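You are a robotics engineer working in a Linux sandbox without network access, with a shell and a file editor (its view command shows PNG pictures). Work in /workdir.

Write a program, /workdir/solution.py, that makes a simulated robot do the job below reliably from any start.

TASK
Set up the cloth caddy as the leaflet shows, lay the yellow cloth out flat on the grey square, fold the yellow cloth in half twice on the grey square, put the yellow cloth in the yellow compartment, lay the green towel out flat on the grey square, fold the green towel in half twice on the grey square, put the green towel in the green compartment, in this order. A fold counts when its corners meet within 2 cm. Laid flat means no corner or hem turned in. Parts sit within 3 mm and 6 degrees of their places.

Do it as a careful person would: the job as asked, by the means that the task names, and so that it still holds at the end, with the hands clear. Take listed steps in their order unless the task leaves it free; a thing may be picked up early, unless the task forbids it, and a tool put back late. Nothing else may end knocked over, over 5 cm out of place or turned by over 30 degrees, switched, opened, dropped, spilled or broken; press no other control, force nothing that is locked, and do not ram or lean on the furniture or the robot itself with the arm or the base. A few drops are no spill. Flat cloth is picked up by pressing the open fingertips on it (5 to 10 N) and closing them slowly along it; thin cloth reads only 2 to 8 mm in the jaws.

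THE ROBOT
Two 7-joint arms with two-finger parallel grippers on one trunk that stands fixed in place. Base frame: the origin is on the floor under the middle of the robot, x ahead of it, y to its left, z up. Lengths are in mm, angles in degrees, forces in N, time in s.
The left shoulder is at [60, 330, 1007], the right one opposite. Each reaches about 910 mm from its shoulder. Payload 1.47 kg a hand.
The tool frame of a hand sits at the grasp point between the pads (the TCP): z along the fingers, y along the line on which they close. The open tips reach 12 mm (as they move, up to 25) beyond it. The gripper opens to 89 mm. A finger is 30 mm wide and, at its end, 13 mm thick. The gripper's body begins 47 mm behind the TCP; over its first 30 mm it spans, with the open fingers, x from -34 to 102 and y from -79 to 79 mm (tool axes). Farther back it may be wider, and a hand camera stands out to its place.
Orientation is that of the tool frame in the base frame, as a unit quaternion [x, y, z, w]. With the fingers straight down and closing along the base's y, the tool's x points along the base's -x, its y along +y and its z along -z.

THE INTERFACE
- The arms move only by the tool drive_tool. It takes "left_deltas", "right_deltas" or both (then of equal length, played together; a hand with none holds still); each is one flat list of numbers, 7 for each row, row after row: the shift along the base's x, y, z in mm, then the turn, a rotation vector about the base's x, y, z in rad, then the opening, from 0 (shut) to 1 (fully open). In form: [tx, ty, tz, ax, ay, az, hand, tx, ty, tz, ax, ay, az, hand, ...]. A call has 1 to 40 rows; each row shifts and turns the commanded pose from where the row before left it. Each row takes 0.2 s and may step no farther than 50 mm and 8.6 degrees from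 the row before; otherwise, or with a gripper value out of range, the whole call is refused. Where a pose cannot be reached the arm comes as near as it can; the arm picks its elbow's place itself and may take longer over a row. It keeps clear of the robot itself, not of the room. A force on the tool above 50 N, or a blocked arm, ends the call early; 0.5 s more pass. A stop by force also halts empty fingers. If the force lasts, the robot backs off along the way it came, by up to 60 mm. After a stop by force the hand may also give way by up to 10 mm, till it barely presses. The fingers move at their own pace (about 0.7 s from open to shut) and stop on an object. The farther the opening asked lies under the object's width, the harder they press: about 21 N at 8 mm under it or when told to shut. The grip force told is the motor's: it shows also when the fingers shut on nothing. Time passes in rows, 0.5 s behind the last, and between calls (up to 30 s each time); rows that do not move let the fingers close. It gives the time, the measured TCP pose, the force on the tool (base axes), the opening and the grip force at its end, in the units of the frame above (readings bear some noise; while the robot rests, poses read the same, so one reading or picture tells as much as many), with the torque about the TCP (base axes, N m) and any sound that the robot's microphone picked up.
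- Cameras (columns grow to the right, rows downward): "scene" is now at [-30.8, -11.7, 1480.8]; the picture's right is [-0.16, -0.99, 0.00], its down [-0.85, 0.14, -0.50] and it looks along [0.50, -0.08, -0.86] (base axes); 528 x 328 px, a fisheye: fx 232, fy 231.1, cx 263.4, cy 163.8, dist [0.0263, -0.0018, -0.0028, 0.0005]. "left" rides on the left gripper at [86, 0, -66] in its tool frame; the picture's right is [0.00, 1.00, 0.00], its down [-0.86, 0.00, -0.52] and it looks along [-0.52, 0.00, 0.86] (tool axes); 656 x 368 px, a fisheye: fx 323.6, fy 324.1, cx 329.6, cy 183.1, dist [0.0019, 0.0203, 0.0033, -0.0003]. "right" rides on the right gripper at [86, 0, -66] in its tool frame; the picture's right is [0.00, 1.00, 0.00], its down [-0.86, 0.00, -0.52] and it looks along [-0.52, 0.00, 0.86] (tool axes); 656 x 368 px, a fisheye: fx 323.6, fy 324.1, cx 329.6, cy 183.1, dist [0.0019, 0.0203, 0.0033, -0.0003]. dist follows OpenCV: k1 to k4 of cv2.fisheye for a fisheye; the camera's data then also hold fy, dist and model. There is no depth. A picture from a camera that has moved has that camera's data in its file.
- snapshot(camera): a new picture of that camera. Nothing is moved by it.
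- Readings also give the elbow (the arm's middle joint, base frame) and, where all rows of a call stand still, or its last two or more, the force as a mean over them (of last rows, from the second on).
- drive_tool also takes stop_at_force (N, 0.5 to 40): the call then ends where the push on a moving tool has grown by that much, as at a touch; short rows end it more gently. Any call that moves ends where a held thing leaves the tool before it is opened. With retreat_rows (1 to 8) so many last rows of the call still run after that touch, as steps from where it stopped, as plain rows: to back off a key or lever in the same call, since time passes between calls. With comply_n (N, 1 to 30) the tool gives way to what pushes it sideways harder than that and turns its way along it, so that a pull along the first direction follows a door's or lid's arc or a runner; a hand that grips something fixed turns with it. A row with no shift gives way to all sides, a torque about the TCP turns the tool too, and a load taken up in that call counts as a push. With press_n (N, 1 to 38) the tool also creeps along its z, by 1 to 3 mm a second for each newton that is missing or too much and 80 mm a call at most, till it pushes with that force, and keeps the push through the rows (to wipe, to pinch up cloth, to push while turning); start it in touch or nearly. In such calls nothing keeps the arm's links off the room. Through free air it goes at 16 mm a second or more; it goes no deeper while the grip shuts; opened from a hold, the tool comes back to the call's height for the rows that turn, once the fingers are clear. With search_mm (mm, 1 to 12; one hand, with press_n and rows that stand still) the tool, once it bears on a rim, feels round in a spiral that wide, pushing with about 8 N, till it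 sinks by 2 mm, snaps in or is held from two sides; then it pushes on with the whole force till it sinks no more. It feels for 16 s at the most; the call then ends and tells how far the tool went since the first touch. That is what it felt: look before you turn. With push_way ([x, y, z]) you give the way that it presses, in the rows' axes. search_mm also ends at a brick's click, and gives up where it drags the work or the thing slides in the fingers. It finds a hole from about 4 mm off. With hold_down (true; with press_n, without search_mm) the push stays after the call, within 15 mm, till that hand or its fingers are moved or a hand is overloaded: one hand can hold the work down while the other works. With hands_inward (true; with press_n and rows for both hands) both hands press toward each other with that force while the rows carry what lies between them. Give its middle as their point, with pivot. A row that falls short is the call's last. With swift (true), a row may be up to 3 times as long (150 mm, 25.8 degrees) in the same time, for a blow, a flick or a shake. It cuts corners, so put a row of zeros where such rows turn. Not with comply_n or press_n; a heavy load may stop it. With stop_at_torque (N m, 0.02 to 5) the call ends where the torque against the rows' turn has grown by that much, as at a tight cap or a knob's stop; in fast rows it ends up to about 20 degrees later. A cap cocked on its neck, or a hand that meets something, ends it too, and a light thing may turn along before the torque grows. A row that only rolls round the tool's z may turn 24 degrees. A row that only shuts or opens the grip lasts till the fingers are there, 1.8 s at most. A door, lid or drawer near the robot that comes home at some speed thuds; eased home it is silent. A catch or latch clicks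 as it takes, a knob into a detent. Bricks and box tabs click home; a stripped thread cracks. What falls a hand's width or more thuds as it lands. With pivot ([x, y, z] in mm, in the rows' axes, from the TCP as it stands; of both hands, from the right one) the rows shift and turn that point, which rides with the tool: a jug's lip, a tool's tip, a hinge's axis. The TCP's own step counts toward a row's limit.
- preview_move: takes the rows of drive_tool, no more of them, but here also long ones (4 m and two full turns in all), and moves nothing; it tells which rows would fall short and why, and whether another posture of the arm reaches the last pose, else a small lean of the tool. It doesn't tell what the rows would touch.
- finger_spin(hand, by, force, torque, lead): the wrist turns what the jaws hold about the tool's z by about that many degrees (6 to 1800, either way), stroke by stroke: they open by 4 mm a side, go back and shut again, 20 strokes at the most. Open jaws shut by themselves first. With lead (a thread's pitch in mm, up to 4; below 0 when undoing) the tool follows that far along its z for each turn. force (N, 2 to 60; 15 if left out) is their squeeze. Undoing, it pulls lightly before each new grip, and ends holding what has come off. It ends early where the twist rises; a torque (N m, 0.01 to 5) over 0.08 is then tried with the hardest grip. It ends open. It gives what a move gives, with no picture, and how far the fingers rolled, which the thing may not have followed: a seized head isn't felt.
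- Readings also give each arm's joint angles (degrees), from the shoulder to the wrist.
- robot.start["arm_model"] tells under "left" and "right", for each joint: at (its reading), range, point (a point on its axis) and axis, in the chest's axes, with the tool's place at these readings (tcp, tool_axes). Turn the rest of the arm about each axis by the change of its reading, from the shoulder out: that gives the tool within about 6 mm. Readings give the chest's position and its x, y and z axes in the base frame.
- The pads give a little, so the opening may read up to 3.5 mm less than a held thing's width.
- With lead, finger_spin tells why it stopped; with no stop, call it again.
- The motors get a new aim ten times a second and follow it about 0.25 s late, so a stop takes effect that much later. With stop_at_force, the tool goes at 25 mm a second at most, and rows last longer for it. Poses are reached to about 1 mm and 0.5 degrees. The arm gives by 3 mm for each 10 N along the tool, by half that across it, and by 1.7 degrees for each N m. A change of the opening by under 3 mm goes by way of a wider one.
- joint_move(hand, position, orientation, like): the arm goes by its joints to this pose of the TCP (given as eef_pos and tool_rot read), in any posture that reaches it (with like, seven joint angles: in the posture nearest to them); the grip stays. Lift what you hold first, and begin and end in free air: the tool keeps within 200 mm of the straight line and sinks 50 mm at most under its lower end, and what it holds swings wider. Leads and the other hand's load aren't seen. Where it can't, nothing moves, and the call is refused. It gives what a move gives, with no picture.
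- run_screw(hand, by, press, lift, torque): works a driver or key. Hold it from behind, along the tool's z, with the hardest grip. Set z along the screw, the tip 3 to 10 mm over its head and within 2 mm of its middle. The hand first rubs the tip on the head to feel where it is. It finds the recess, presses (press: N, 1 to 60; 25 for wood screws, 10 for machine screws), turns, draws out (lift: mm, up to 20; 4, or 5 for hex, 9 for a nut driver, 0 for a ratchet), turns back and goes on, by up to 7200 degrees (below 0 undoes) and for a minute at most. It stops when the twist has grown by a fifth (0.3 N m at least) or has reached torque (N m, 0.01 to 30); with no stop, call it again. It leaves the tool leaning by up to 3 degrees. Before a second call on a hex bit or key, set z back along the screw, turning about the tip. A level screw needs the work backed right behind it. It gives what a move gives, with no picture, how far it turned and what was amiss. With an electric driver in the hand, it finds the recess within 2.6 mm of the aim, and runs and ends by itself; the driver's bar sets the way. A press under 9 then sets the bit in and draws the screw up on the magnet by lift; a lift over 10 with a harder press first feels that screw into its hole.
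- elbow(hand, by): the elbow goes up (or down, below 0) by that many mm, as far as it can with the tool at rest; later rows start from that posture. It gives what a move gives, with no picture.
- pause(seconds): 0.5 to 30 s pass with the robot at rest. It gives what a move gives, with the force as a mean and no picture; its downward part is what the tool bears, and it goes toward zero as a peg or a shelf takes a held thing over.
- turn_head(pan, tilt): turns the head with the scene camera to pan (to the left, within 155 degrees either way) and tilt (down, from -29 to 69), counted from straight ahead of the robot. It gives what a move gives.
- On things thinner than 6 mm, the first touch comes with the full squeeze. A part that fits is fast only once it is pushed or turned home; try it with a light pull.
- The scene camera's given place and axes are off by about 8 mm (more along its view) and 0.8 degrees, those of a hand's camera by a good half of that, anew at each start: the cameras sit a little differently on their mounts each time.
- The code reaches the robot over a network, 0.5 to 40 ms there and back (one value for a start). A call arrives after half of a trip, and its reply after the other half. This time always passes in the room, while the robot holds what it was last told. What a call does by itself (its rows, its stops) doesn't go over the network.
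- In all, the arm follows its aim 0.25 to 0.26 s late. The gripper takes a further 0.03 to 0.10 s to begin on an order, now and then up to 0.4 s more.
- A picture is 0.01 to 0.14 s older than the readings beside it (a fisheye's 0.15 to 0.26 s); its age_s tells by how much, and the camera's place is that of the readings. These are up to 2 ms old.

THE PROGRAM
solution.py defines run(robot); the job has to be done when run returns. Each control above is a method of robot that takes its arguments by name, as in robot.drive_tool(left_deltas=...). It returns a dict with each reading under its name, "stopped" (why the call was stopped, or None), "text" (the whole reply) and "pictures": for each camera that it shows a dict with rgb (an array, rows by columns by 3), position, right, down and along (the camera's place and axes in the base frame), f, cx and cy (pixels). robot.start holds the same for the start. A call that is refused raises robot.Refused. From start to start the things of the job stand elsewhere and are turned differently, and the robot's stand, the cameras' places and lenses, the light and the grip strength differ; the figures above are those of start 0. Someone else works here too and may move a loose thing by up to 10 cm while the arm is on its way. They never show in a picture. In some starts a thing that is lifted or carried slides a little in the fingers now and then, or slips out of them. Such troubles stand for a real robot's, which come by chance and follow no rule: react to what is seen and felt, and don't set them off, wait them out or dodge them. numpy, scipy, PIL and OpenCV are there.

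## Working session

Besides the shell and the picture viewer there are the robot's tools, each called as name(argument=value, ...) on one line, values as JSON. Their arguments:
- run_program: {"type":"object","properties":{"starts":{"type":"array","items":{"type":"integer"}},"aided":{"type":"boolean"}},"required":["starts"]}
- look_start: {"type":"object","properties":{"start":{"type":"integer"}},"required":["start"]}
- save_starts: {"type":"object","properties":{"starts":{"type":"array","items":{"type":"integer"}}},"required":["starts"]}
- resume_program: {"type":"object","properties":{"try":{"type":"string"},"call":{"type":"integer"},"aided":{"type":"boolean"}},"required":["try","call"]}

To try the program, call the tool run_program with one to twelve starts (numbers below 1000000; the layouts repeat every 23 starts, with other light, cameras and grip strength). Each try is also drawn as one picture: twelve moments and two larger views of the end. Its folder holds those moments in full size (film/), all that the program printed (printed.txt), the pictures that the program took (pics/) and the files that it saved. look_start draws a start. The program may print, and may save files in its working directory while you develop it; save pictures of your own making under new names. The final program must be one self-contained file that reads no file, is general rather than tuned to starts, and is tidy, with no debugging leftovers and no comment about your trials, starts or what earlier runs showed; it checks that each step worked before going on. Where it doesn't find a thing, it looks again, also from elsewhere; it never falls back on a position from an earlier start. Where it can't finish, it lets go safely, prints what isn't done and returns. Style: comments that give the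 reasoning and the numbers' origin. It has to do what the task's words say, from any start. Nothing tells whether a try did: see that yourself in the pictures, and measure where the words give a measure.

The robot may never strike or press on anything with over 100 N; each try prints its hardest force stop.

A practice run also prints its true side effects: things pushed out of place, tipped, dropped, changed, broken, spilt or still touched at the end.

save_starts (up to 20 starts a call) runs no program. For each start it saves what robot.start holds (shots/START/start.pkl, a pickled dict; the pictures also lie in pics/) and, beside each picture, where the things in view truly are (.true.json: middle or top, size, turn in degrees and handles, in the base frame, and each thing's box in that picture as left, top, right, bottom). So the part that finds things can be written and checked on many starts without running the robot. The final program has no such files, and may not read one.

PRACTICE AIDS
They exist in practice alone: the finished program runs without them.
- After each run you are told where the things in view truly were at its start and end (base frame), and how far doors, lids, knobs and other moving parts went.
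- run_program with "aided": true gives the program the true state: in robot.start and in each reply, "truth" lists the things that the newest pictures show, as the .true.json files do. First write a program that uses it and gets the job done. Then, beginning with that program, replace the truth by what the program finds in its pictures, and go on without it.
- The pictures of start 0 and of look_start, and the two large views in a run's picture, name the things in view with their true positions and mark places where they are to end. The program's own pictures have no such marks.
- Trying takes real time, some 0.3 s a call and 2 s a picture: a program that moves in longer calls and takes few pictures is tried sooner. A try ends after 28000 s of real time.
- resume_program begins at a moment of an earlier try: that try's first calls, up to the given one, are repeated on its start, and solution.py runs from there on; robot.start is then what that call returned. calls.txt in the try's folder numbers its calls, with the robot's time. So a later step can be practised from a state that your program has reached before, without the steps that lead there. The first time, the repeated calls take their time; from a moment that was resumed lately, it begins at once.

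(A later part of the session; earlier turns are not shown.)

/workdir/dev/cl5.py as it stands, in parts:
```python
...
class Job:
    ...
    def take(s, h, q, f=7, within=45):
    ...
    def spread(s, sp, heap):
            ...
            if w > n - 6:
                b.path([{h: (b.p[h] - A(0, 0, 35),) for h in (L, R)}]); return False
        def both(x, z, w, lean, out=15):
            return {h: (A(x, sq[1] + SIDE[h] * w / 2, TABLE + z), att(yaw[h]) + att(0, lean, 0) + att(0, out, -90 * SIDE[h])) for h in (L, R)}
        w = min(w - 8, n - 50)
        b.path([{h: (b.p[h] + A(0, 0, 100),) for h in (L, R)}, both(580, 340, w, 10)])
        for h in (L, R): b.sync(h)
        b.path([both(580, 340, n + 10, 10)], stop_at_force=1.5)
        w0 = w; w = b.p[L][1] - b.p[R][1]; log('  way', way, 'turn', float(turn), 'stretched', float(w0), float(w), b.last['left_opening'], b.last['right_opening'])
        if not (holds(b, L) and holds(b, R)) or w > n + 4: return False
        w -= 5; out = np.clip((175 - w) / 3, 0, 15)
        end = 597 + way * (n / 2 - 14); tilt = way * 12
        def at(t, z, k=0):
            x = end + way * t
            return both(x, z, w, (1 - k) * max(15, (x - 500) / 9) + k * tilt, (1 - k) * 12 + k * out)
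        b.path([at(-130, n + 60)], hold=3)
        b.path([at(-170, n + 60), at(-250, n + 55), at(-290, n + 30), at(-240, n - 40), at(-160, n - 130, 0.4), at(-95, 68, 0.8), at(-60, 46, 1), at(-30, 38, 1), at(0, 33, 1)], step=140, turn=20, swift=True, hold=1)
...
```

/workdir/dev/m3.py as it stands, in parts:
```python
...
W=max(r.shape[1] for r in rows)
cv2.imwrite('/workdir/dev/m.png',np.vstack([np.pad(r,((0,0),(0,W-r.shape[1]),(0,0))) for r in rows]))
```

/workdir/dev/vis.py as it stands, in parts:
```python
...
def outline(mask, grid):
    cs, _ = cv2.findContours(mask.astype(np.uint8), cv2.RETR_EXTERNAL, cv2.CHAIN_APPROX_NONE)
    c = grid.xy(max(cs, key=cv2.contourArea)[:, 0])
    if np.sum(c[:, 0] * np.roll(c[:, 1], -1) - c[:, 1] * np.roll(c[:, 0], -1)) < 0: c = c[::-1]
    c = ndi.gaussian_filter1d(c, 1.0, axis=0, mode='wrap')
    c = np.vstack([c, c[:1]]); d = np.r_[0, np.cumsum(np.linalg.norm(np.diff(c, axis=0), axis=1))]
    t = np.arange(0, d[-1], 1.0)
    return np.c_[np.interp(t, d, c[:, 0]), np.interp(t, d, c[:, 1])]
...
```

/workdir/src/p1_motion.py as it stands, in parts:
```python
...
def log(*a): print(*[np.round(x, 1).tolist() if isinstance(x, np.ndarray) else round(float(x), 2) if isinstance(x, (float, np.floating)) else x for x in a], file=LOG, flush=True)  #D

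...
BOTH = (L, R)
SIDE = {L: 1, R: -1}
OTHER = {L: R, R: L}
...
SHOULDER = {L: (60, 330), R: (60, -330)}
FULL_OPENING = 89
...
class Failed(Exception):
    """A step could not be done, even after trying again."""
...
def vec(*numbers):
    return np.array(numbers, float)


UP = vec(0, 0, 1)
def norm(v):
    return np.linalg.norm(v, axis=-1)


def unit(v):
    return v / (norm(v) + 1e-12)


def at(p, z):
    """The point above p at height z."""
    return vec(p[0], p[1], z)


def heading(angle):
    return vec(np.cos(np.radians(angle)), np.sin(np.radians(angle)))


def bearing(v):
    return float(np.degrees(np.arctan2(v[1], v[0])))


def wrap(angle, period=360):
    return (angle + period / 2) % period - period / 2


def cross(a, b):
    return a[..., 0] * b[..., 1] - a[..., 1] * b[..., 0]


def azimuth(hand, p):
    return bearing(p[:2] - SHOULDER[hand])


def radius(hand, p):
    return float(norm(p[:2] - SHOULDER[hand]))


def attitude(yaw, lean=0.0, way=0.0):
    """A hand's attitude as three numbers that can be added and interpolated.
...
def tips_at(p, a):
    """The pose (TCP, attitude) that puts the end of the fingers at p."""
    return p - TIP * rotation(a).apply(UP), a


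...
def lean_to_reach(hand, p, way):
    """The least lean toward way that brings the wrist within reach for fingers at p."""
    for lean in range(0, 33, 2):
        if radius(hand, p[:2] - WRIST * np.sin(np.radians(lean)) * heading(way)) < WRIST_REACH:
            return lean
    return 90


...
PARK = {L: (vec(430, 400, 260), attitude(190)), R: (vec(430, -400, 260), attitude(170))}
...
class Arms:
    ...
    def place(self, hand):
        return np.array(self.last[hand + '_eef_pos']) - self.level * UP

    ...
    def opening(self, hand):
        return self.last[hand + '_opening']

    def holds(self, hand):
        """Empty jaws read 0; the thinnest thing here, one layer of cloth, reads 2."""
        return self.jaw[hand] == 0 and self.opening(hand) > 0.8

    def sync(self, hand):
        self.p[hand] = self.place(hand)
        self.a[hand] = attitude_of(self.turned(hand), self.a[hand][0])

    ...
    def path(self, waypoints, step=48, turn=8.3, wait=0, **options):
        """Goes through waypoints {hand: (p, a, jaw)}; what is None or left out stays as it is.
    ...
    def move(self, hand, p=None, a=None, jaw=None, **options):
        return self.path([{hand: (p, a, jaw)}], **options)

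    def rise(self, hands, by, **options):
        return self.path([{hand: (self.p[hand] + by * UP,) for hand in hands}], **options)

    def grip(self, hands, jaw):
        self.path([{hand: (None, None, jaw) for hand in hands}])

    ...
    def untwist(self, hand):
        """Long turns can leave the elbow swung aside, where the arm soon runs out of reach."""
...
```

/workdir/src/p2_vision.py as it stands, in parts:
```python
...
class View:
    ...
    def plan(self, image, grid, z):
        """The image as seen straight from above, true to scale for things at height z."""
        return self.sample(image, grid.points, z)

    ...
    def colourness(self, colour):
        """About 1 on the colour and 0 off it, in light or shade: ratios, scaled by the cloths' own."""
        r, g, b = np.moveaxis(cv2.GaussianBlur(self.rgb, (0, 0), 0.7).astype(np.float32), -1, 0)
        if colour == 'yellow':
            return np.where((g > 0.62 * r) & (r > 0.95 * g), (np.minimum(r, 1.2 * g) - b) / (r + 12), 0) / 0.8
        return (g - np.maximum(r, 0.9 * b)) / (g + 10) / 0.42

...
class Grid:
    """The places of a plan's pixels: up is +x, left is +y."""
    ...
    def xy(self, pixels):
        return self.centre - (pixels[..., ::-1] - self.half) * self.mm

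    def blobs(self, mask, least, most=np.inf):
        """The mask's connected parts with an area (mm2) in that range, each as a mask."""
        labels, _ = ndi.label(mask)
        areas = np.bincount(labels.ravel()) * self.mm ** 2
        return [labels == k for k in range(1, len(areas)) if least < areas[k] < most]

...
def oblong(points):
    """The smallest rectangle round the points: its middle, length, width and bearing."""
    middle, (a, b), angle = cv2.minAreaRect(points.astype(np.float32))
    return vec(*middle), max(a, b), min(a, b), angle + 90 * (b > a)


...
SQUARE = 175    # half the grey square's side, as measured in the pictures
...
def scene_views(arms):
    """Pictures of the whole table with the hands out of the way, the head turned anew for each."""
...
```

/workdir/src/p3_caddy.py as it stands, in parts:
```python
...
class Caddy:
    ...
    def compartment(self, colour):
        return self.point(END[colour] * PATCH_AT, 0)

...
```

```bash
cd /workdir; cat dev/m3.py; python3 - <<'EOF'
import cv2,glob,numpy as np
rows=[]
for tag in ('fold1','fold2'):
    ims=[]
    for k in range(12):
        f=glob.glob(f'/workdir/runs/016_start{k}/top*{tag}.png')[0]
        im=cv2.imread(f); c=im.shape[0]//2; h=180 if tag=='fold1' else 130
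        im=cv2.resize(im[c-h:c+h,c-h:c+h],(300,300)); cv2.putText(im,str(k),(5,20),0,0.6,(0,0,255),2); ims.append(im)
    rows+= [np.hstack(ims[:6]),np.hstack(ims[6:])]
cv2.imwrite('/workdir/dev/m.png',np.vstack(rows))
EOF
```

```text
import sys, cv2, numpy as np, glob
# m3.py run scale starts... : one row per start of its top*.png
run, sc = sys.argv[1], float(sys.argv[2]); rows=[]
for k in sys.argv[3:]:
    ims=[]
    for f in sorted(glob.glob(f'/workdir/runs/{run}_start{k}/top*.png')):
        im=cv2.imread(f); c=im.shape[0]//2; im=im[c-215:c+215,c-215:c+215].copy()
        cv2.putText(im,k+':'+f.split('/')[-1][3:-4],(4,24),0,0.8,(0,0,255),2); ims.append(cv2.resize(im,None,fx=sc,fy=sc,interpolation=cv2.INTER_AREA))
    n=int(1950//ims[0].shape[1])
    for i in range(0,len(ims),n): rows.append(np.hstack(ims[i:i+n]))
W=max(r.shape[1] for r in rows)
cv2.imwrite('/workdir/dev/m.png',np.vstack([np.pad(r,((0,0),(0,W-r.shape[1]),(0,0))) for r in rows]))
```

View /workdir/dev/m.png

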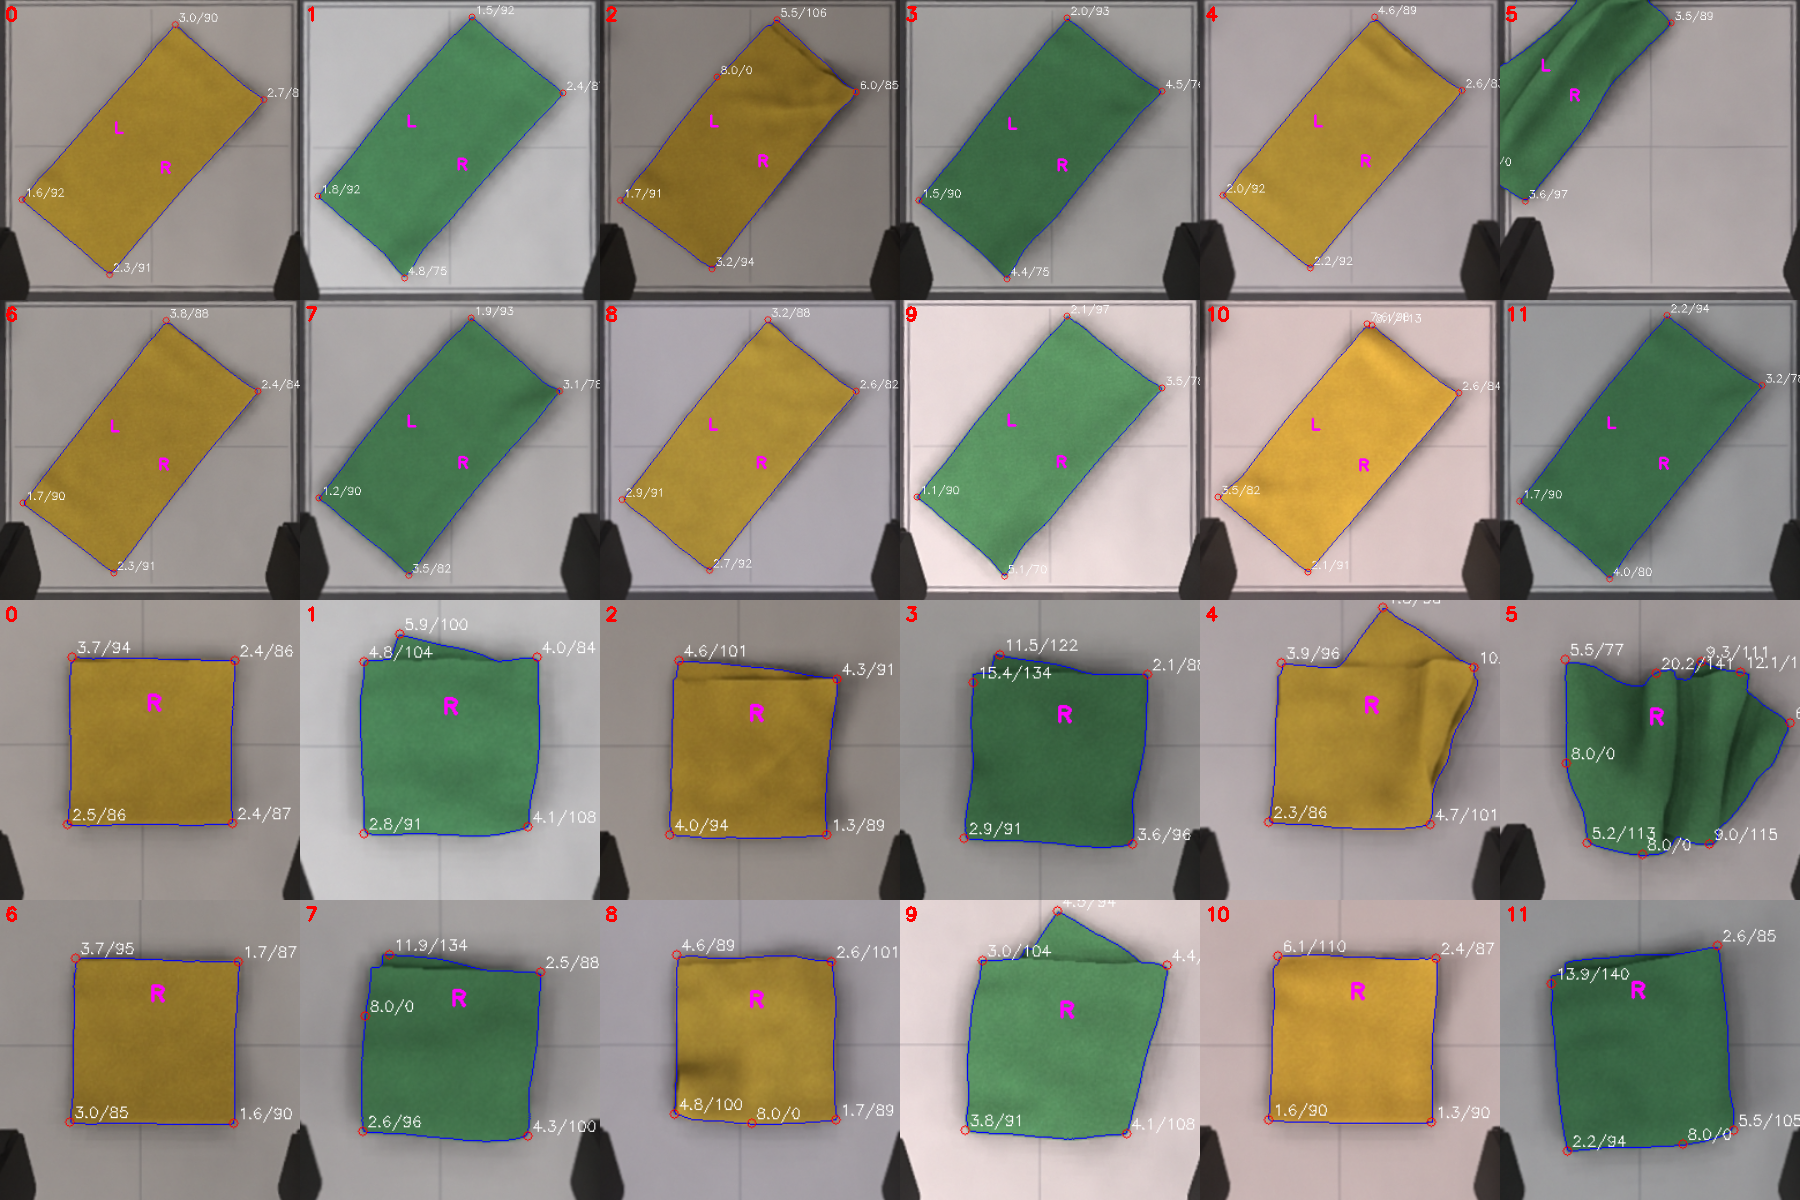

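```bash
cd /workdir; for k in 0 2 4 6 8 10 1 3 7 9 11; do echo "== $k"; sed -n '/fold1/,/fold2/p' runs/016_start$k/log.txt | grep -v "^look" | cut -c1-150; python3 - <<EOF
import pickle,glob
f=sorted(glob.glob('/workdir/runs/016_start$k/snap_*hang.pkl'))[-1]
d=pickle.load(open(f,'rb'))['state']; print('   hang', d['left_opening'], d['right_opening'], d['left_ft_force'], d['right_ft_force'])
EOF
done
```

```text
== 0
strip 141.13 282.33 48.61
  pinch left [640.7, 45.6, 768.9] [228.6, -6.6, -7.5] open 6.4 5.3
  pinch right [562.7, -39.4, 767.6] [48.6, 7.9, 9.0] open 5.9 4.2
w 115.37 117.8
untwist left [135.3, 22.3, -150.4, 130.7, 11.5, 69.3, -10.8]
   -> [-11.0, -19.2, 0.4, 131.0, 0.1, 68.2, -0.6]
untwist right [87.6, 20.1, -54.4, 120.2, -3.0, 24.1, 41.2]
   -> [80.1, 17.4, -46.5, 119.4, -11.6, 25.4, 47.4]
   hang 4.8 4.2 [0.2, -0.8, 0.1] [0.2, 0.6, -0.1]
== 2
strip 141.59 286.78 50.71
  pinch left [647.6, 0.7, 768.9] [230.7, -6.3, -7.7] open 5.4 4.3
  pinch right [579.3, -81.8, 768.7] [50.7, 7.6, 9.3] open 10.7 9.9
w 107.1 109.2
untwist left [134.4, 22.6, -149.5, 130.6, 11.9, 69.6, -11.2]
   -> [-11.0, -19.0, 0.2, 130.7, 0.1, 68.3, -0.7]
untwist right [100.8, 22.4, -71.1, 126.1, 11.5, 22.3, 26.0]
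   -> [72.9, 10.2, -43.2, 125.7, -20.7, 23.1, 48.9]
   hang 4.2 3.8 [-0.4, -0.5, 0.5] [-0.1, -0.4, 0.9]
== 4
strip 140.73 281.58 49.81
  pinch left [649.9, -1.3, 768.9] [229.8, -6.5, -7.6] open 4.4 2.5
  pinch right [577.4, -83.3, 767.8] [49.8, 7.7, 9.2] open 5.3 4.1
w 109.46 118.0
untwist left [136.8, 22.3, -151.7, 130.6, 11.2, 69.6, -10.7]
   -> [-11.1, -19.1, 0.3, 130.6, 0.2, 68.3, -1.0]
untwist right [173.3, -49.9, -107.1, 94.6, 100.2, -69.2, -94.6]
   -> [73.1, 10.2, -43.4, 125.9, -20.5, 22.9, 48.8]
   hang 2.5 4.1 [-0.6, 0.1, 0.5] [0.1, 1.1, -1.0]
== 6
strip 140.26 280.28 51.76
  pinch left [643.1, -51.3, 769.1] [231.8, -6.2, -7.9] open 5.9 4.8
  pinch right [573.0, -135.7, 768.8] [51.8, 7.4, 9.4] open 6.2 4.3
w 109.72 110.1
SHORT left [757.1, -60.0, 925.1] [270.0, 15.0, -11.0] [735.2, -57.9, 924.9] 1.99 [31.9, 68.2, -14.4, 23.2, 17.5, 72.8, 115.7]
untwist left [136.2, 21.6, -151.5, 130.3, 10.9, 69.3, -11.1]
   -> [-11.4, -19.1, 0.5, 130.8, 0.3, 68.4, -1.0]
   hang 4.8 4.3 [1.5, -4.5, -0.7] [-1.9, 3.2, -0.4]
== 8
strip 139.62 279.08 50.74
  pinch left [643.5, -0.7, 769.2] [230.7, -6.3, -7.7] open 6.2 2.8
  pinch right [574.2, -79.5, 768.7] [50.7, 7.6, 9.3] open 5.7 3.2
w 104.94 106.6
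untwist left [135.6, 22.3, -150.6, 130.9, 11.5, 69.2, -10.5]
   -> [-11.2, -19.0, 0.3, 130.6, 0.3, 68.6, -0.8]
untwist right [-31.8, 18.2, 66.2, 122.0, -56.7, 37.1, 72.7]
   -> [72.6, 10.0, -42.9, 125.7, -20.8, 23.3, 48.9]
   hang 2.6 3.2 [-0.4, -0.9, 0.8] [0.4, 0.1, -0.7]
== 10
strip 139.93 281.27 49.68
  pinch left [642.7, 2.4, 768.8] [229.7, -6.5, -7.6] open 6.5 5.8
  pinch right [570.1, -80.3, 768.5] [49.7, 7.8, 9.1] open 5.2 5.2
w 110.05 114.1
untwist left [135.9, 22.1, -150.8, 130.5, 11.2, 69.3, -10.5]
   -> [-11.2, -19.0, 0.5, 130.6, 0.0, 68.5, -0.8]
untwist right [107.7, 36.0, -79.8, 124.3, 40.3, 28.1, 5.8]
   -> [73.1, 10.2, -43.5, 125.5, -19.6, 23.5, 48.0]
   hang 5.8 4.6 [0.0, -0.2, -0.8] [0.1, 0.5, 0.5]
== 1
strip 146.78 291.29 49.14
  pinch left [647.5, -44.2, 771.4] [229.1, -6.5, -7.6] open 7.0 6.4
  pinch right [576.1, -131.4, 770.1] [49.1, 7.8, 9.1] open 8.7 7.8
w 112.71 119.3
SHORT left [759.8, -55.4, 930.6] [270.0, 15.0, -11.0] [739.6, -51.6, 929.8] 1.87 [28.8, 66.6, -2.6, 25.0, 6.4, 71.4, 117.3]
untwist left [136.6, 22.1, -151.5, 130.7, 11.0, 69.2, -10.6]
   -> [-11.6, -19.1, 0.8, 130.8, 0.2, 68.2, -0.7]
   hang 5.7 7.8 [0.3, -3.0, 0.1] [-1.4, 2.6, -0.7]
== 3
strip 144.97 290.39 50.27
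  pinch left [644.1, 3.0, 772.3] [230.3, -6.4, -7.7] open 10.7 9.3
  pinch right [572.3, -80.5, 770.9] [50.3, 7.7, 9.2] open 9.6 9.6
w 110.13 107.1
untwist left [134.4, 22.7, -149.8, 130.5, 12.1, 69.8, -11.4]
   -> [-10.8, -19.1, 0.2, 130.8, -0.2, 68.4, -0.8]
untwist right [102.8, 24.4, -73.2, 126.2, 17.2, 22.6, 21.8]
   -> [73.1, 10.1, -43.4, 125.8, -20.4, 23.2, 48.7]
   hang 8.8 9.0 [-0.4, 0.2, 0.4] [-0.6, 0.2, -0.4]
== 7
strip 146.58 285.45 50.57
  pinch left [645.3, 2.9, 772.8] [230.6, -6.4, -7.7] open 9.7 8.7
  pinch right [574.1, -80.8, 768.8] [50.6, 7.6, 9.3] open 10.5 9.9
w 109.96 111.6
untwist left [136.0, 22.0, -151.0, 130.4, 11.3, 69.5, -10.9]
   -> [-10.8, -19.4, 0.0, 130.9, 0.1, 68.2, -1.0]
untwist right [-31.3, 18.8, 66.0, 121.5, -57.0, 37.6, 72.5]
   -> [73.0, 10.1, -43.4, 125.9, -20.1, 22.9, 48.4]
   hang 8.2 9.3 [-0.1, -0.4, 0.2] [0.4, 0.6, 0.3]
== 9
strip 145.22 293.54 49.89
  pinch left [646.8, 8.9, 771.2] [229.9, -6.4, -7.6] open 7.6 6.9
  pinch right [578.1, -81.4, 771.5] [49.9, 7.7, 9.2] open 10.6 9.0
w 113.46 119.3
untwist left [136.6, 22.2, -151.3, 130.8, 11.1, 69.1, -10.3]
   -> [-11.0, -19.0, 0.1, 130.5, 0.3, 68.6, -0.9]
untwist right [-30.9, 18.3, 65.3, 122.0, -56.9, 36.8, 72.6]
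   -> [72.5, 10.1, -42.8, 125.6, -20.4, 23.3, 48.6]
   hang 5.0 8.6 [-0.9, 0.3, 0.0] [0.4, 0.0, -0.1]
== 11
strip 145.56 293.45 51.69
  pinch left [642.5, -45.2, 772.7] [231.7, -6.2, -7.8] open 8.6 7.9
  pinch right [573.9, -133.6, 769.8] [51.7, 7.4, 9.4] open 9.6 9.3
w 111.93 112.2
SHORT left [760.4, -58.9, 931.7] [270.0, 15.0, -11.0] [730.9, -55.4, 930.4] 3.06 [30.3, 66.9, -7.6, 23.9, 11.6, 73.6, 116.4]
untwist left [135.7, 22.2, -151.4, 130.2, 11.4, 69.7, -11.5]
   -> [-11.0, -19.0, 0.4, 130.6, 0.0, 68.5, -0.5]
   hang 7.9 8.7 [2.8, -4.1, -0.9] [-2.7, 4.2, 0.3]
```

```bash
cd /workdir/src; cat > p4_cloth.py <<'EOF'


# ---------------------------------------------------------------- the cloths in pictures

CLOTH = 275                                 # the side of either cloth, measured in the pictures
THICK = {'yellow': 2.3, 'green': 4.5}       # what one layer reads when pinched, that is doubled and squeezed
PINCH = {'yellow': 46, 'green': 54}         # the least opening that gathers a safe ridge; the towel is stiffer


def outline_of(mask, grid):
    """Points 1 mm apart round the mask, counterclockwise."""
    line = max(cv2.findContours(mask.astype(np.uint8), cv2.RETR_EXTERNAL, cv2.CHAIN_APPROX_NONE)[0], key=cv2.contourArea)
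    points = grid.xy(line[:, 0])
    if cross(points, np.roll(points, -1, 0)).sum() < 0:
        points = points[::-1]
    points = ndi.gaussian_filter1d(points, 1.0, axis=0, mode='wrap')
    points = np.vstack([points, points[:1]])
    run = np.r_[0, np.cumsum(norm(np.diff(points, axis=0)))]
    return np.stack([np.interp(np.arange(run[-1]), run, xy) for xy in points.T], 1)


def line_through(points):
    """A point on the best line, its direction from the first point on, and the scatter about it."""
    middle = points.mean(0)
    _, spread, axes = np.linalg.svd(points - middle, full_matrices=False)
    return middle, axes[0] * np.sign(axes[0] @ (points[-1] - points[0])), spread[1] / np.sqrt(len(points))


@dataclass
class Corner:
    tip: np.ndarray
    inward: np.ndarray
    index: int          # along the outline
    doubt: float        # about 2 for a true corner of the cloth, 8 for a mere bulge
    angle: float = 0


def corners_of(outline, leg=26):
    """Where the outline bends sharply. A true corner is square and pointed and has straight legs."""
    before, after = np.roll(outline, 10, 0) - outline, np.roll(outline, -10, 0) - outline
    bend = 180 - np.degrees(np.arctan2(cross(after, before), (before * after).sum(1))) % 360
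    corners = []
    for i in np.flatnonzero((bend > 40) & (bend == ndi.maximum_filter1d(bend, 17, mode='wrap'))):
        (p, d, rough), (q, e, rough_too) = (line_through(outline.take(i + way * np.arange(4, leg), 0, mode='wrap')) for way in (-1, 1))
        angle = (bearing(d) - bearing(e)) % 360
        if 25 < angle < 150:
            tip = p + d * cross(q - p, e) / cross(d, e)
            blunt = norm(outline - tip).min()
            corners.append(Corner(tip, unit(d + e), i, abs(angle - 90) / 15 + blunt / 1.2 + max(rough, rough_too) / 0.4, angle))
    return corners


class Shape:
    """What a picture from above shows of a cloth whose edges lie at height z."""

    def __init__(self, view, grid, mask, z):
        self.outline = outline_of(mask, grid)
        self.centre, self.cover = grid.middle(mask), mask.sum() / CLOTH ** 2
        # The outermost points: far left, far right, near right and near left.
        self.turn = wrap(oblong(self.outline)[3], 90)
        self.quad = np.array([self.outline[np.argmax(self.outline @ heading(self.turn + way))] for way in (45, -45, -135, 135)])
        self.sides = norm(self.quad - np.roll(self.quad, -1, 0))
        self.fill = mask.sum() / cv2.contourArea(self.quad.astype(np.float32))
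        # A hem or fold lying on the cloth shows as a sharp step in brightness, of some 4 % a mm.
        light = np.log(cv2.GaussianBlur(view.plan(view.rgb[..., 1], grid, z).astype(np.float32), (0, 0), 1.2) + 8)
        steps = np.hypot(ndi.sobel(light, 0), ndi.sobel(light, 1)) / 8 * ndi.binary_erosion(mask, iterations=5)
        self.seams = (steps > 0.04).sum()
        self.corners = corners_of(self.outline)
        for corner in self.corners:
            near = norm(grid.points - corner.tip - 22 * corner.inward) < 26
            corner.doubt += abs(corner.angle - 90) / 15 + np.clip((np.sort(steps[near])[-40] - 0.018) * 60, 0, 2.5)
        for p in cv2.approxPolyDP(cv2.convexHull(self.outline.astype(np.float32)), 7, True)[:, 0]:
            if all(norm(corner.tip - p) > 30 for corner in self.corners):
                self.corners.append(self.bulge(np.argmin(norm(self.outline - p))))
        self.image, self.grid, self.mask = view.plan(view.rgb, grid, z), grid, mask  #D

    def bulge(self, i):
        along = self.outline[(i + 18) % len(self.outline)] - self.outline[i - 18]
        return Corner(self.outline[i], unit(vec(-along[1], along[0])), i, 8)

    def edge(self, p, way):
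        """Where the line from p along way leaves the cloth."""
        near = np.abs(cross(self.outline - p, way)) < 1.5
        return p + way * ((self.outline[near] - p) @ way).max()

    def flat(self):
        """A corner turned in leaves a blunt one, and a hem turned in takes 4 % or more of the area."""
        sharp = all(any(norm(corner.tip - p) < 10 and 60 < corner.angle < 108 for corner in self.corners) for p in self.quad)
        return sharp and self.cover > 0.965 and 0.96 < self.fill < 1.06 and self.sides.min() > 0.93 * CLOTH and self.seams < 400

    def save(self, tag, marks={}):  #D
        im = self.image[..., ::-1].copy(); px = lambda p: tuple(int(x) for x in ((self.grid.centre - p[:2]) / self.grid.mm + self.grid.half)[::-1])  #D
        for p in self.outline[::4]: im[px(p)[::-1]] = (255, 0, 0)  #D
        for c in self.corners: cv2.circle(im, px(c.tip), 3, (0, 0, 255), 1); cv2.putText(im, '%.1f/%d' % (c.doubt, c.angle), (px(c.tip)[0] + 6, px(c.tip)[1] - 6), 0, 0.42, (255, 255, 255), 1)  #D
        for h, p in marks.items(): cv2.putText(im, h[0].upper(), (px(p)[0] - 5, px(p)[1] + 5), 0, 0.6, (255, 0, 255), 2)  #D
        self.tag = tag; cv2.imwrite(f'top{tag}.png', im)  #D


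# ---------------------------------------------------------------- handling a cloth

def leaning_to_reach(hand, p, yaw):
    """Beyond 695 from the shoulder, each degree of lean gains some 4 mm."""
    return attitude(yaw, np.clip((radius(hand, p) - 695) / 4, 0, 40), azimuth(hand, p))


def within_wrist(hand, p, yaw):
    middle = 180 + azimuth(hand, p)
    return np.clip(yaw, middle - 165, middle + 165)


def clearance(places):
    """How far each hand's place is from the other's arm, seen from above."""
    gaps = []
    for hand in BOTH:
        arm, other = places[hand][:2] - SHOULDER[hand], places[OTHER[hand]][:2] - SHOULDER[hand]
        gaps.append(norm(other - arm * np.clip(other @ arm / (arm @ arm), 0, 1)))
    return min(gaps)


class Cloth:
    """One cloth on its way from its heap to its compartment."""

    def __init__(self, arms, colour, square, caddy):
        self.arms, self.colour, self.square, self.caddy = arms, colour, square, caddy
        self.jaw, self.thick = PINCH[colour], THICK[colour]
        self.place = None       # where it should be now
        self.let_go_at = 0      # +1 or -1 if it was just spread and let go at the far or near side
        self.tag = ''  #D

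    # -- looking

    def patches(self, view, grid, z):
        """The patches of its colour, largest first, without the caddy's floor and the leaflet behind."""
        mask = view.plan(view.colourness(self.colour), grid, z) > 0.5
        found = [blob for blob in grid.blobs(mask, 5000, 1.3 * CLOTH ** 2)
                 if grid.middle(blob)[0] < self.square[0] + 270 and not self.caddy.covers(grid.middle(blob))]
        return sorted(found, key=lambda blob: -blob.sum())

    def view_of(self, p, height):
        # From a little nearer than p, so that the open fingers hide nothing of a flat cloth.
        hand = min(BOTH, key=lambda hand: radius(hand, p))
        short = max(0, radius(hand, p) - 680)
        view = self.arms.look(hand, p - (25, 0) - short * heading(azimuth(hand, p)), height, 180, np.degrees(short / height))
        for hand in BOTH:
            self.arms.untwist(hand)
        return view

    def look(self, layers=1):
        def guesses():
            if self.place is not None:
                yield self.place
            for scene in scene_views(self.arms):
                grid = Grid(self.square, (330, 750), 3)
                yield from (grid.middle(blob) for blob in self.patches(scene, grid, 15)[:3])

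        z = self.thick * (layers - 0.5)
        for guess in guesses():
            for _ in range(3):
                view, grid = self.view_of(guess, 410 if layers == 1 else 330), Grid(guess, 270)
                found = self.patches(view, grid, z)
                if not found:
                    break
                shape = Shape(view, grid, ndi.binary_fill_holes(found[0]), z)
                if norm(shape.centre - guess) < 70:
                    self.place = shape.centre
                    shape.save(f'{self.arms.shots:03d}{self.tag}'); log('look', shape.tag, 't', self.arms.last['time'], 'cover', shape.cover, 'centre', shape.centre, 'sides', shape.sides, 'fill', shape.fill, 'seams', shape.seams, 'oblong', vec(*oblong(shape.outline)[1:]))  #D
                    return shape
                guess = shape.centre
        raise Failed(f'the {self.colour} cloth was not found on the table')

    def on_square(self, shape):
        return np.abs(shape.outline - self.square).max() < SQUARE

    # -- pinching and letting go

    def pinch(self, hand, p, a, jaw, force=7, layers=1):
        """Presses the open fingers on the cloth at p, closes them slowly and lifts a little."""
        arms = self.arms
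        # A leaning finger, 30 wide, touches with its corner first.
        touch = 15 * np.sin(np.radians(norm(a[1:]))) + 1.5 * self.thick * (layers - 1)
        arms.path([{hand: (*tips_at(at(p, z), a), jaw)} for z in (90, touch + 9)])
        arms.move(hand, *tips_at(at(p, -8), a), stop_at_force=3)
        arms.jaw[hand] = 0
        closing = [[0] * 6 + [width / FULL_OPENING] for width in (*np.linspace(jaw - 9, 14, 3), 0, 0)]
        arms.rows({hand: closing}, press_n=force, push_way=[0, 0, -1])
        o = arms.opening(hand); z = arms.place(hand)  #D
        arms.rise([hand], 14)
        log('  pinch', hand, z, a, jaw, 'open', o, arms.opening(hand))  #D
        return arms.holds(hand)

    def corner_pose(self, hand, corner, jaw, ridge=0, twist=0):
        """Where and how to pinch a corner, with both fingers just inside its two hems.

        ridge is the wanted angle of the gathered ridge to the corner's middle line, and twist the
        turn that the hand is to make afterwards. They give way to the arm's reach and the wrist's stop.
        """
        inward, choices = bearing(corner.inward), []
        for angle in range(-45, 46, 15):
            p = corner.tip + sum(heading(inward + k) * max(16, 3 + (jaw / 2 + 6) * abs(np.sin(np.radians(angle - k)))) for k in (-45, 45))
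            if not corner.angle:
                p = corner.tip + 36 * corner.inward
            out = azimuth(hand, p) + wrap(inward + angle - azimuth(hand, p), 180)
            lean = lean_to_reach(hand, p, out)      # only along the ridge, or one finger would not touch
            for flip in (0, 180):
                wound = wrap(inward + angle + flip - azimuth(hand, p) - 180)
                now, later = abs(wound), abs(wound + twist)
                cost = abs(angle - ridge) / 15 + lean / 5 + max(now, later) / 200 + max(0, now - 150) / 3 + max(0, later - 150) / 8
                choices.append((cost, p, attitude(azimuth(hand, p) + 180 + np.clip(wound, -168, 168), min(lean, 32), out)))
        return min(choices, key=lambda choice: choice[0])[1:]

    def hover(self, p, a, jaw):
        return (*tips_at(at(p, 90), a), jaw)

    def seen_again(self, hand, corner, within):
        """The corner as the hand's camera now shows it, since it may have moved; None if it is gone."""
        view, grid = self.arms.view(hand), Grid(corner.tip, within + 40)
        mask = view.plan(view.colourness(self.colour), grid, 2) > 0.5
        if mask.sum() < 500:
            return None
        same = [c for c in corners_of(outline_of(mask, grid), 22) if norm(c.tip - corner.tip) < within and c.inward @ corner.inward > 0.6]
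        if same and corner.angle:
            return min(same, key=lambda c: norm(c.tip - corner.tip) + 4 * c.doubt)
        return corner if mask[norm(grid.points - corner.tip - 32 * corner.inward) < 5].any() else None

    def take_corner(self, hand, corner, within=45, **wishes):
        """Returns the corner as it was taken, or None."""
        for jaw in self.jaw + vec(0, 5, 10):
            self.arms.move(hand, *self.hover(*self.corner_pose(hand, corner, jaw, **wishes), jaw), wait=1)
            corner = self.seen_again(hand, corner, within)
            if corner is None or self.pinch(hand, *self.corner_pose(hand, corner, jaw, **wishes), jaw):
                return corner
        return None

    def let_go(self, hands):
        self.arms.grip(hands, 40)
        self.arms.rise(hands, 110)

    def unpinch(self, shifts, jaw):
        """The pinch run backwards, which smooths the ridge out again, while each hand moves by its shift."""
        arms = self.arms
        rows = {hand: [[0] * 7] * 4 + [[*shift / 4, 0, 0, 0, 0, width / FULL_OPENING]
                                       for width in np.linspace(max(arms.opening(hand) + 6, 14), jaw, 4)]
                for hand, shift in shifts.items()}
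        arms.jaw.update(dict.fromkeys(shifts, jaw))
        arms.rows(rows, press_n=4, push_way=[0, 0, -1])
        arms.rise(shifts, 110)

    def trail(self, hand, yaw):
        """Lifts the cloth clear and lays it down in a trail across the square, which brings out corners."""
        arms, side = self.arms, SIDE[hand]

        def pose(y, z, lean, way):
            return {hand: (at(self.square + (-45, side * y), z), attitude(yaw, lean, -side * way))}

        first = at(0.7 * arms.p[hand][:2] + 0.3 * (self.square - (45, 0)), 300)
        arms.path([{hand: (first, attitude(yaw, 20, azimuth(hand, first)))}, pose(-60, 390, 30, 70), pose(-135, 385, 40, 70)])
        if arms.holds(hand):
            arms.path([pose(-80, 320, 40, 70), pose(20, 215, 30, 80), pose(140, 70, 30, 80), pose(220, 36, 20, 90)], step=45)
        self.let_go([hand])
        self.place = self.square + (-45, side * 60)

    def put_down(self):
        """Frees both hands after a step that went wrong, without letting the cloth fall."""
        arms = self.arms
        holding = [hand for hand in BOTH if arms.holds(hand)]
        if not holding or arms.p[holding[0]][2] < 100:
            return self.let_go(BOTH)
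        spare = OTHER[holding[0]]
        arms.path([{spare: (None, None, 54)}, {spare: PARK[spare]}])
        self.trail(holding[0], 180)

    # -- laying it flat

    def best_pair(self, shape):
        """Two corners, one for each hand, that seem to be the ends of one hem, or None."""
        choices = []
        for left, right in permutations(shape.corners, 2):
            corners, apart, way = {L: left, R: right}, norm(left.tip - right.tip), unit(left.tip - right.tip)
            far = max(radius(hand, c.tip + 32 * c.inward) for hand, c in corners.items())
            if not 105 < apart < 1.17 * CLOTH or way[1] < -0.25 or far > 775:
                continue
            i, j = sorted((left.index, right.index))
            arcs = shape.outline[i:j], np.vstack([shape.outline[j:], shape.outline[:i]])
            crooked = min(np.abs(cross(arc - left.tip, way)).max() for arc in arcs)
            between = abs(wrap(bearing(left.inward) - bearing(right.inward)))
            # Corners that were just let go are the likeliest to be creased: better take the other two.
            doubts = sorted(min(c.doubt + np.clip(self.let_go_at * (c.tip[0] - self.square[0]) / 100, -0.8, 0.8), 8.5) for c in (left, right))
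            cost = (doubts[0] + 0.7 * doubts[1] + min(crooked / 9, 3) + abs(between - 90) / 22
                    + min(shape.cover, 1) * abs(apart - CLOTH) / 18 + max(0, far - 715) / 25 + 0.7 * (1 - way[1]))
            choices.append((cost, corners))
        cost, corners = min(choices, key=lambda choice: choice[0], default=(np.inf, None))
        return corners if cost < 17 else None

    def take_pair(self, corners, way):
        """Pinches both corners. Returns the yaws that will turn the hem between them square to the robot."""
        arms = self.arms
        turn = wrap(90 - bearing(corners[L].tip - corners[R].tip))

        def twist(hand, corner):
            return turn + np.clip(wrap(bearing(vec(-way, -SIDE[hand])) - bearing(corner.inward) - turn), -50, 50)

        wishes = {hand: dict(ridge=-SIDE[hand] * way * 45, twist=twist(hand, corners[hand])) for hand in BOTH}
        poses = {hand: self.corner_pose(hand, corners[hand], self.jaw, **wishes[hand]) for hand in BOTH}
        right = poses[R][0]
        crowded = clearance({L: poses[L][0], R: right}) < 160     # the width of a hand
        arms.path([{L: self.hover(*poses[L], self.jaw), R: PARK[R] if crowded else self.hover(*poses[R], self.jaw)}])
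        yaws = {}
        for hand in BOTH:
            corner = self.take_corner(hand, corners[hand], 85 if crowded and hand == R else 45, **wishes[hand])
            if corner is None:
                return None
            yaws[hand] = within_wrist(hand, self.square + (100 * way, 110 * SIDE[hand]), arms.a[hand][0] + twist(hand, corner))
            if crowded and hand == L:
                # The left hand swings its corner round the other one, till there is room for the right.
                arm = arms.p[L][:2] - right
                for part in np.linspace(0, 1, 11):
                    to = right + max(0.92 * norm(arm), 172) * heading(bearing(arm) + part * turn)
                    if clearance({L: to, R: right}) > 168:
                        break
                a = leaning_to_reach(L, to, arms.a[L][0] + part * twist(L, corner)) + attitude(0, 10, -90)
                arms.move(L, at(to, 60), a, step=25)
        return yaws

    def pulled_taut(self, waypoint, force=1.5):
        """Parts the hands till the cloth between them is taut, and returns how far they are apart."""
        for hand in BOTH:
            self.arms.sync(hand)
        self.arms.path([waypoint], stop_at_force=force)
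        return norm(self.arms.place(L) - self.arms.place(R))

    def spread(self, corners, heaped):
        """Hangs the cloth up by two corners and lays it on the square. False if it is still in the hands."""
        arms = self.arms
        # The hem ends up at the side of the square where it is now, so that no hand turns far.
        way = 1 if cross(corners[L].inward + corners[R].inward, corners[L].tip - corners[R].tip) < 0 else -1
        yaws = self.take_pair(corners, way)
        if yaws is None:
            return False
        width = norm(arms.p[L] - arms.p[R])
        if heaped:
            # Pulled open low over the table first: if the corners are opposite ones, it stays spread out.
            along, middle = unit((arms.p[L] - arms.p[R])[:2]), (arms.p[L] + arms.p[R])[:2] / 2
            room = 160 - abs(along[0]) * CLOTH / 2
            middle = vec(np.clip(middle[0], self.square[0] - 20 - room, self.square[0] - 20 + room),
                         max(middle[1], self.square[1] - 160 + along[1] * CLOTH / 2))

            def low(width):
                places = {hand: middle + SIDE[hand] * along * width / 2 for hand in BOTH}
                return {hand: (at(p, 75), leaning_to_reach(hand, p, arms.a[hand][0]) + attitude(0, 8, -90 * SIDE[hand]))
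                        for hand, p in places.items()}

            arms.path([low(width)])
            width = self.pulled_taut(low(CLOTH), 2)
            log('  low', width)  #D
            if width > CLOTH - 6:
                arms.rise(BOTH, -35)
                return False

        def both(x, z, width, lean, apart):
            # Leaning apart at the top keeps the wrists clear of each other.
            return {hand: (at(self.square + (x, SIDE[hand] * width / 2), z),
                           attitude(yaws[hand], lean, 0) + attitude(0, apart, -90 * SIDE[hand])) for hand in BOTH}

        arms.path([{hand: (arms.p[hand] + 100 * UP,) for hand in BOTH}, both(-25, 340, min(width - 8, CLOTH - 50), 10, 15)])
        width = self.pulled_taut(both(-25, 340, CLOTH + 8, 10, 15)) - 5
        log('  way', way, 'stretched', width, arms.opening(L), arms.opening(R))  #D
        if not (arms.holds(L) and arms.holds(R)) or width > CLOTH - 3:
            return False
        end, apart = way * (CLOTH / 2 - 14) - 8, np.clip((175 - width) / 3, 0, 15)

        def before_end(by, z, down=0):
            x = end - way * by
            return both(x, z, width, (1 - down) * max(15, (x + 105) / 9) + down * way * 12, (1 - down) * 12 + down * apart)

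        # One swift swing out and back: the lower hem flies outward and lands, and the rest is drawn off it.
        arms.path([before_end(130, CLOTH + 58)], wait=3)
        swing = ((170, CLOTH + 58), (250, CLOTH + 53), (290, CLOTH + 28), (240, CLOTH - 42), (160, CLOTH - 132, 0.4),
                 (95, 68, 0.8), (60, 46, 1), (30, 38, 1), (0, 33, 1))
        arms.path([before_end(*point) for point in swing], step=140, turn=20, swift=True, wait=1)
        self.place, self.let_go_at = self.square, way
        if apart > 4 or max(arms.p[hand][2] for hand in BOTH) > 50:
            return False
        if way < 0:
            arms.path([both(end - 4, 32, width, 0, 0)], step=10)
        self.unpinch({hand: vec(0, 0.3 * SIDE[hand] * self.jaw) for hand in BOTH}, self.jaw + 2)
        return True

    def pull_out(self, shape, outermost, count):
        """Takes one corner, to drag the cloth onto the square or, if it is there, to trail it out anew."""
        arms = self.arms
        hand = L if shape.centre[1] > self.square[1] - 130 else R
        corners = shape.corners + [shape.bulge(i) for i in range(0, len(shape.outline), 25)]
        corners = [c for c in corners if radius(hand, c.tip + 32 * c.inward) < 775]
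        if not corners:
            raise Failed(f'the {self.colour} cloth is out of reach')
        # Corners near the table's front edge, which is 40 short of the square's, come last.
        corner = min(corners, key=lambda c: (0 if outermost else c.doubt) - norm(c.tip - shape.centre) / 200
                     + 20 * (c.tip[0] < self.square[0] - 185) + max(0, radius(hand, c.tip + 32 * c.inward) - 755) / 3)
        shape.save(shape.tag, {hand: corner.tip + 32 * corner.inward})  #D
        arms.path([{OTHER[hand]: PARK[OTHER[hand]]}])
        if self.take_corner(hand, corner) is None:
            self.let_go([hand])
        elif self.astray(shape):
            self.tag = '_d'  #D
            to = self.square + (-15, 10) + 125 * unit(self.square - (35, 0) - shape.centre)
            yaw = arms.a[hand][0] + np.clip(wrap(bearing(shape.centre - to) - bearing(corner.inward)), -60, 60)
            a = leaning_to_reach(hand, to, within_wrist(hand, to, yaw))
            arms.path([{hand: (arms.p[hand] + 15 * UP,)}, {hand: (at(to, 45), a)}], step=35)
            self.let_go([hand])
            self.place = to + 110 * unit(shape.centre - to)
        else:
            self.tag = '_t'  #D
            self.trail(hand, 180 + SIDE[hand] * (60, -30, 90)[count % 3])

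    def astray(self, shape):
        return np.any(np.abs(shape.centre - self.square) > (115, 130))

    def lay_flat(self, shape=None):
        covers = []
        for count in range(25):
            shape = shape or self.look()
            if shape.flat() and self.on_square(shape):
                log('FLAT', self.colour, self.arms.last['time'])  #D
                return shape
            covers.append(shape.cover)
            stuck = len(covers) > 2 and max(covers[-3:]) < 0.66 and covers[-1] < covers[-3] + 0.08
            pair = None if stuck or self.astray(shape) else self.best_pair(shape)
            self.let_go_at = 0
            if pair:
                shape.save(shape.tag, {h: c.tip + 32 * c.inward for h, c in pair.items()}); self.tag = '_s'  #D
                if not self.spread(pair, shape.cover < 0.7):
                    self.tag = '_x'  #D
                    self.put_down()
            else:
                self.pull_out(shape, stuck, count)
                covers = [] if stuck else covers
            shape = None
        raise Failed(f'the {self.colour} cloth could not be laid flat')
EOF
cat > p5_fold.py <<'EOF'

    # -- folding: both hands lift the cloth by the ends of the crease, and lay it down as it hangs

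    def lay_folded(self, pose):
        """pose(by, z, down) holds the crease by that much before its place. The hems land first, swung outward."""
        arms, half = self.arms, CLOTH / 2
        if not (arms.path([pose(half + 72, half + 42, 0)], step=35, wait=3) and arms.holds(L) and arms.holds(R)):
            return False
        log('  hang', arms.opening(L), arms.opening(R)); arms.view('scene')  #D
        swing = ((half + 52, half + 22, 0), (half - 15, half - 28, 0.2), (70, 65, 0.6), (35, 45, 1), (12, 39, 1), (0, 38, 1))
        if not arms.path([pose(*point) for point in swing], step=140, turn=20, swift=True, wait=1):
            return False
        arms.grip(BOTH, 27)
        arms.path([pose(-30, 42, 1), pose(-40, 110, 1)], step=20)
        return True

    def fold_once(self, shape):
        """The strip is laid at a slant, so that each hand can get at one of its long edges."""
        arms, quad, slant = self.arms, shape.quad, 50
        along = unit(quad[0] + quad[3] - quad[1] - quad[2])
        places = {hand: shape.edge(quad.mean(0), SIDE[hand] * along) - 18 * SIDE[hand] * along for hand in BOTH}
        a = attitude(bearing(along))
        arms.path([{hand: self.hover(places[hand], a, self.jaw) for hand in BOTH}])
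        if not all(self.pinch(hand, places[hand], a, self.jaw) for hand in BOTH):
            return False

        def both(middle, z, width, turn=0, lean=0):
            return {hand: (at(middle + SIDE[hand] * heading(90 + turn) * width / 2, z), attitude(90 + turn, lean, turn)) for hand in BOTH}

        middle, width = (places[L] + places[R]) / 2, norm(places[L] - places[R])
        arms.path([both(middle, CLOTH / 2 + 48, width - 3)], step=30)
        width = self.pulled_taut(both(middle, CLOTH / 2 + 48, width + 20)) - 4
        self.place = self.square + (-5, np.clip(-self.square[1] / 4, -10, 10))
        crease = self.place - (CLOTH / 4 - 12) * heading(slant)
        return self.lay_folded(lambda by, z, down: both(crease + by * heading(slant), z, width, slant, 35))

    def fold_again(self, shape, jaw=None, force=9, inset=18, lean=10):
        arms = self.arms
        jaw = jaw or self.jaw + 6
        middle, _, _, angle = oblong(shape.outline)
        across = 50 + wrap(angle + 90 - 50, 180)

        def facing(hand, across, lean):
            # The hands are only 100 apart: each leans away from the other, its camera outside.
            yaw = across + 180 * (hand == L)
            return attitude(yaw, lean, yaw)

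        places = {hand: shape.edge(middle, SIDE[hand] * heading(across)) - (inset if hand == L else 20) * SIDE[hand] * heading(across) for hand in BOTH}
        leans = {L: lean, R: 12}
        above = {hand: self.hover(places[hand], facing(hand, across, leans[hand]), jaw) for hand in BOTH}
        arms.path([{hand: (p + vec(0, 100 * SIDE[hand], 60), a, width) for hand, (p, a, width) in above.items()}, above])
        if not (self.pinch(L, places[L], facing(L, across, leans[L]), jaw, force, 2) and self.pinch(R, places[R], facing(R, across, leans[R]), self.jaw + 6, 9, 2)):
            return False
        arms.view(L); arms.view(R)  #D

        def both(middle, z, width, across=90, lean=0):
            return {hand: (at(middle + SIDE[hand] * heading(across) * width / 2, z), facing(hand, across, 11) + attitude(0, lean, 0)) for hand in BOTH}

        middle, width = (arms.p[L] + arms.p[R])[:2] / 2, norm(arms.p[L] - arms.p[R])
        arms.path([both(middle, CLOTH / 2 + 52, width, across), both(middle, CLOTH / 2 + 52, width)], step=30)
        arms.view(L); arms.view(R)  #D
        self.place = self.square + (-5, -self.square[1] / 2)
        crease = self.place - (CLOTH / 4 - 12, 0)
        laid = self.lay_folded(lambda by, z, down: both(crease + (by, 0), z, width, 90, 25 + 10 * down))
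        if laid:
            arms.path([{hand: (arms.p[hand] + vec(0, 100 * SIDE[hand], 60),) for hand in BOTH}])
        return laid
EOF
python3 - <<'EOF'
s=open('/workdir/src/p1_motion.py').read()
s=s.replace('''"""
import cv2''','''"""
from dataclasses import dataclass
from itertools import permutations

import cv2''',1)
open('/workdir/src/p1_motion.py','w').write(s)
EOF
```

```text
(no output)
```

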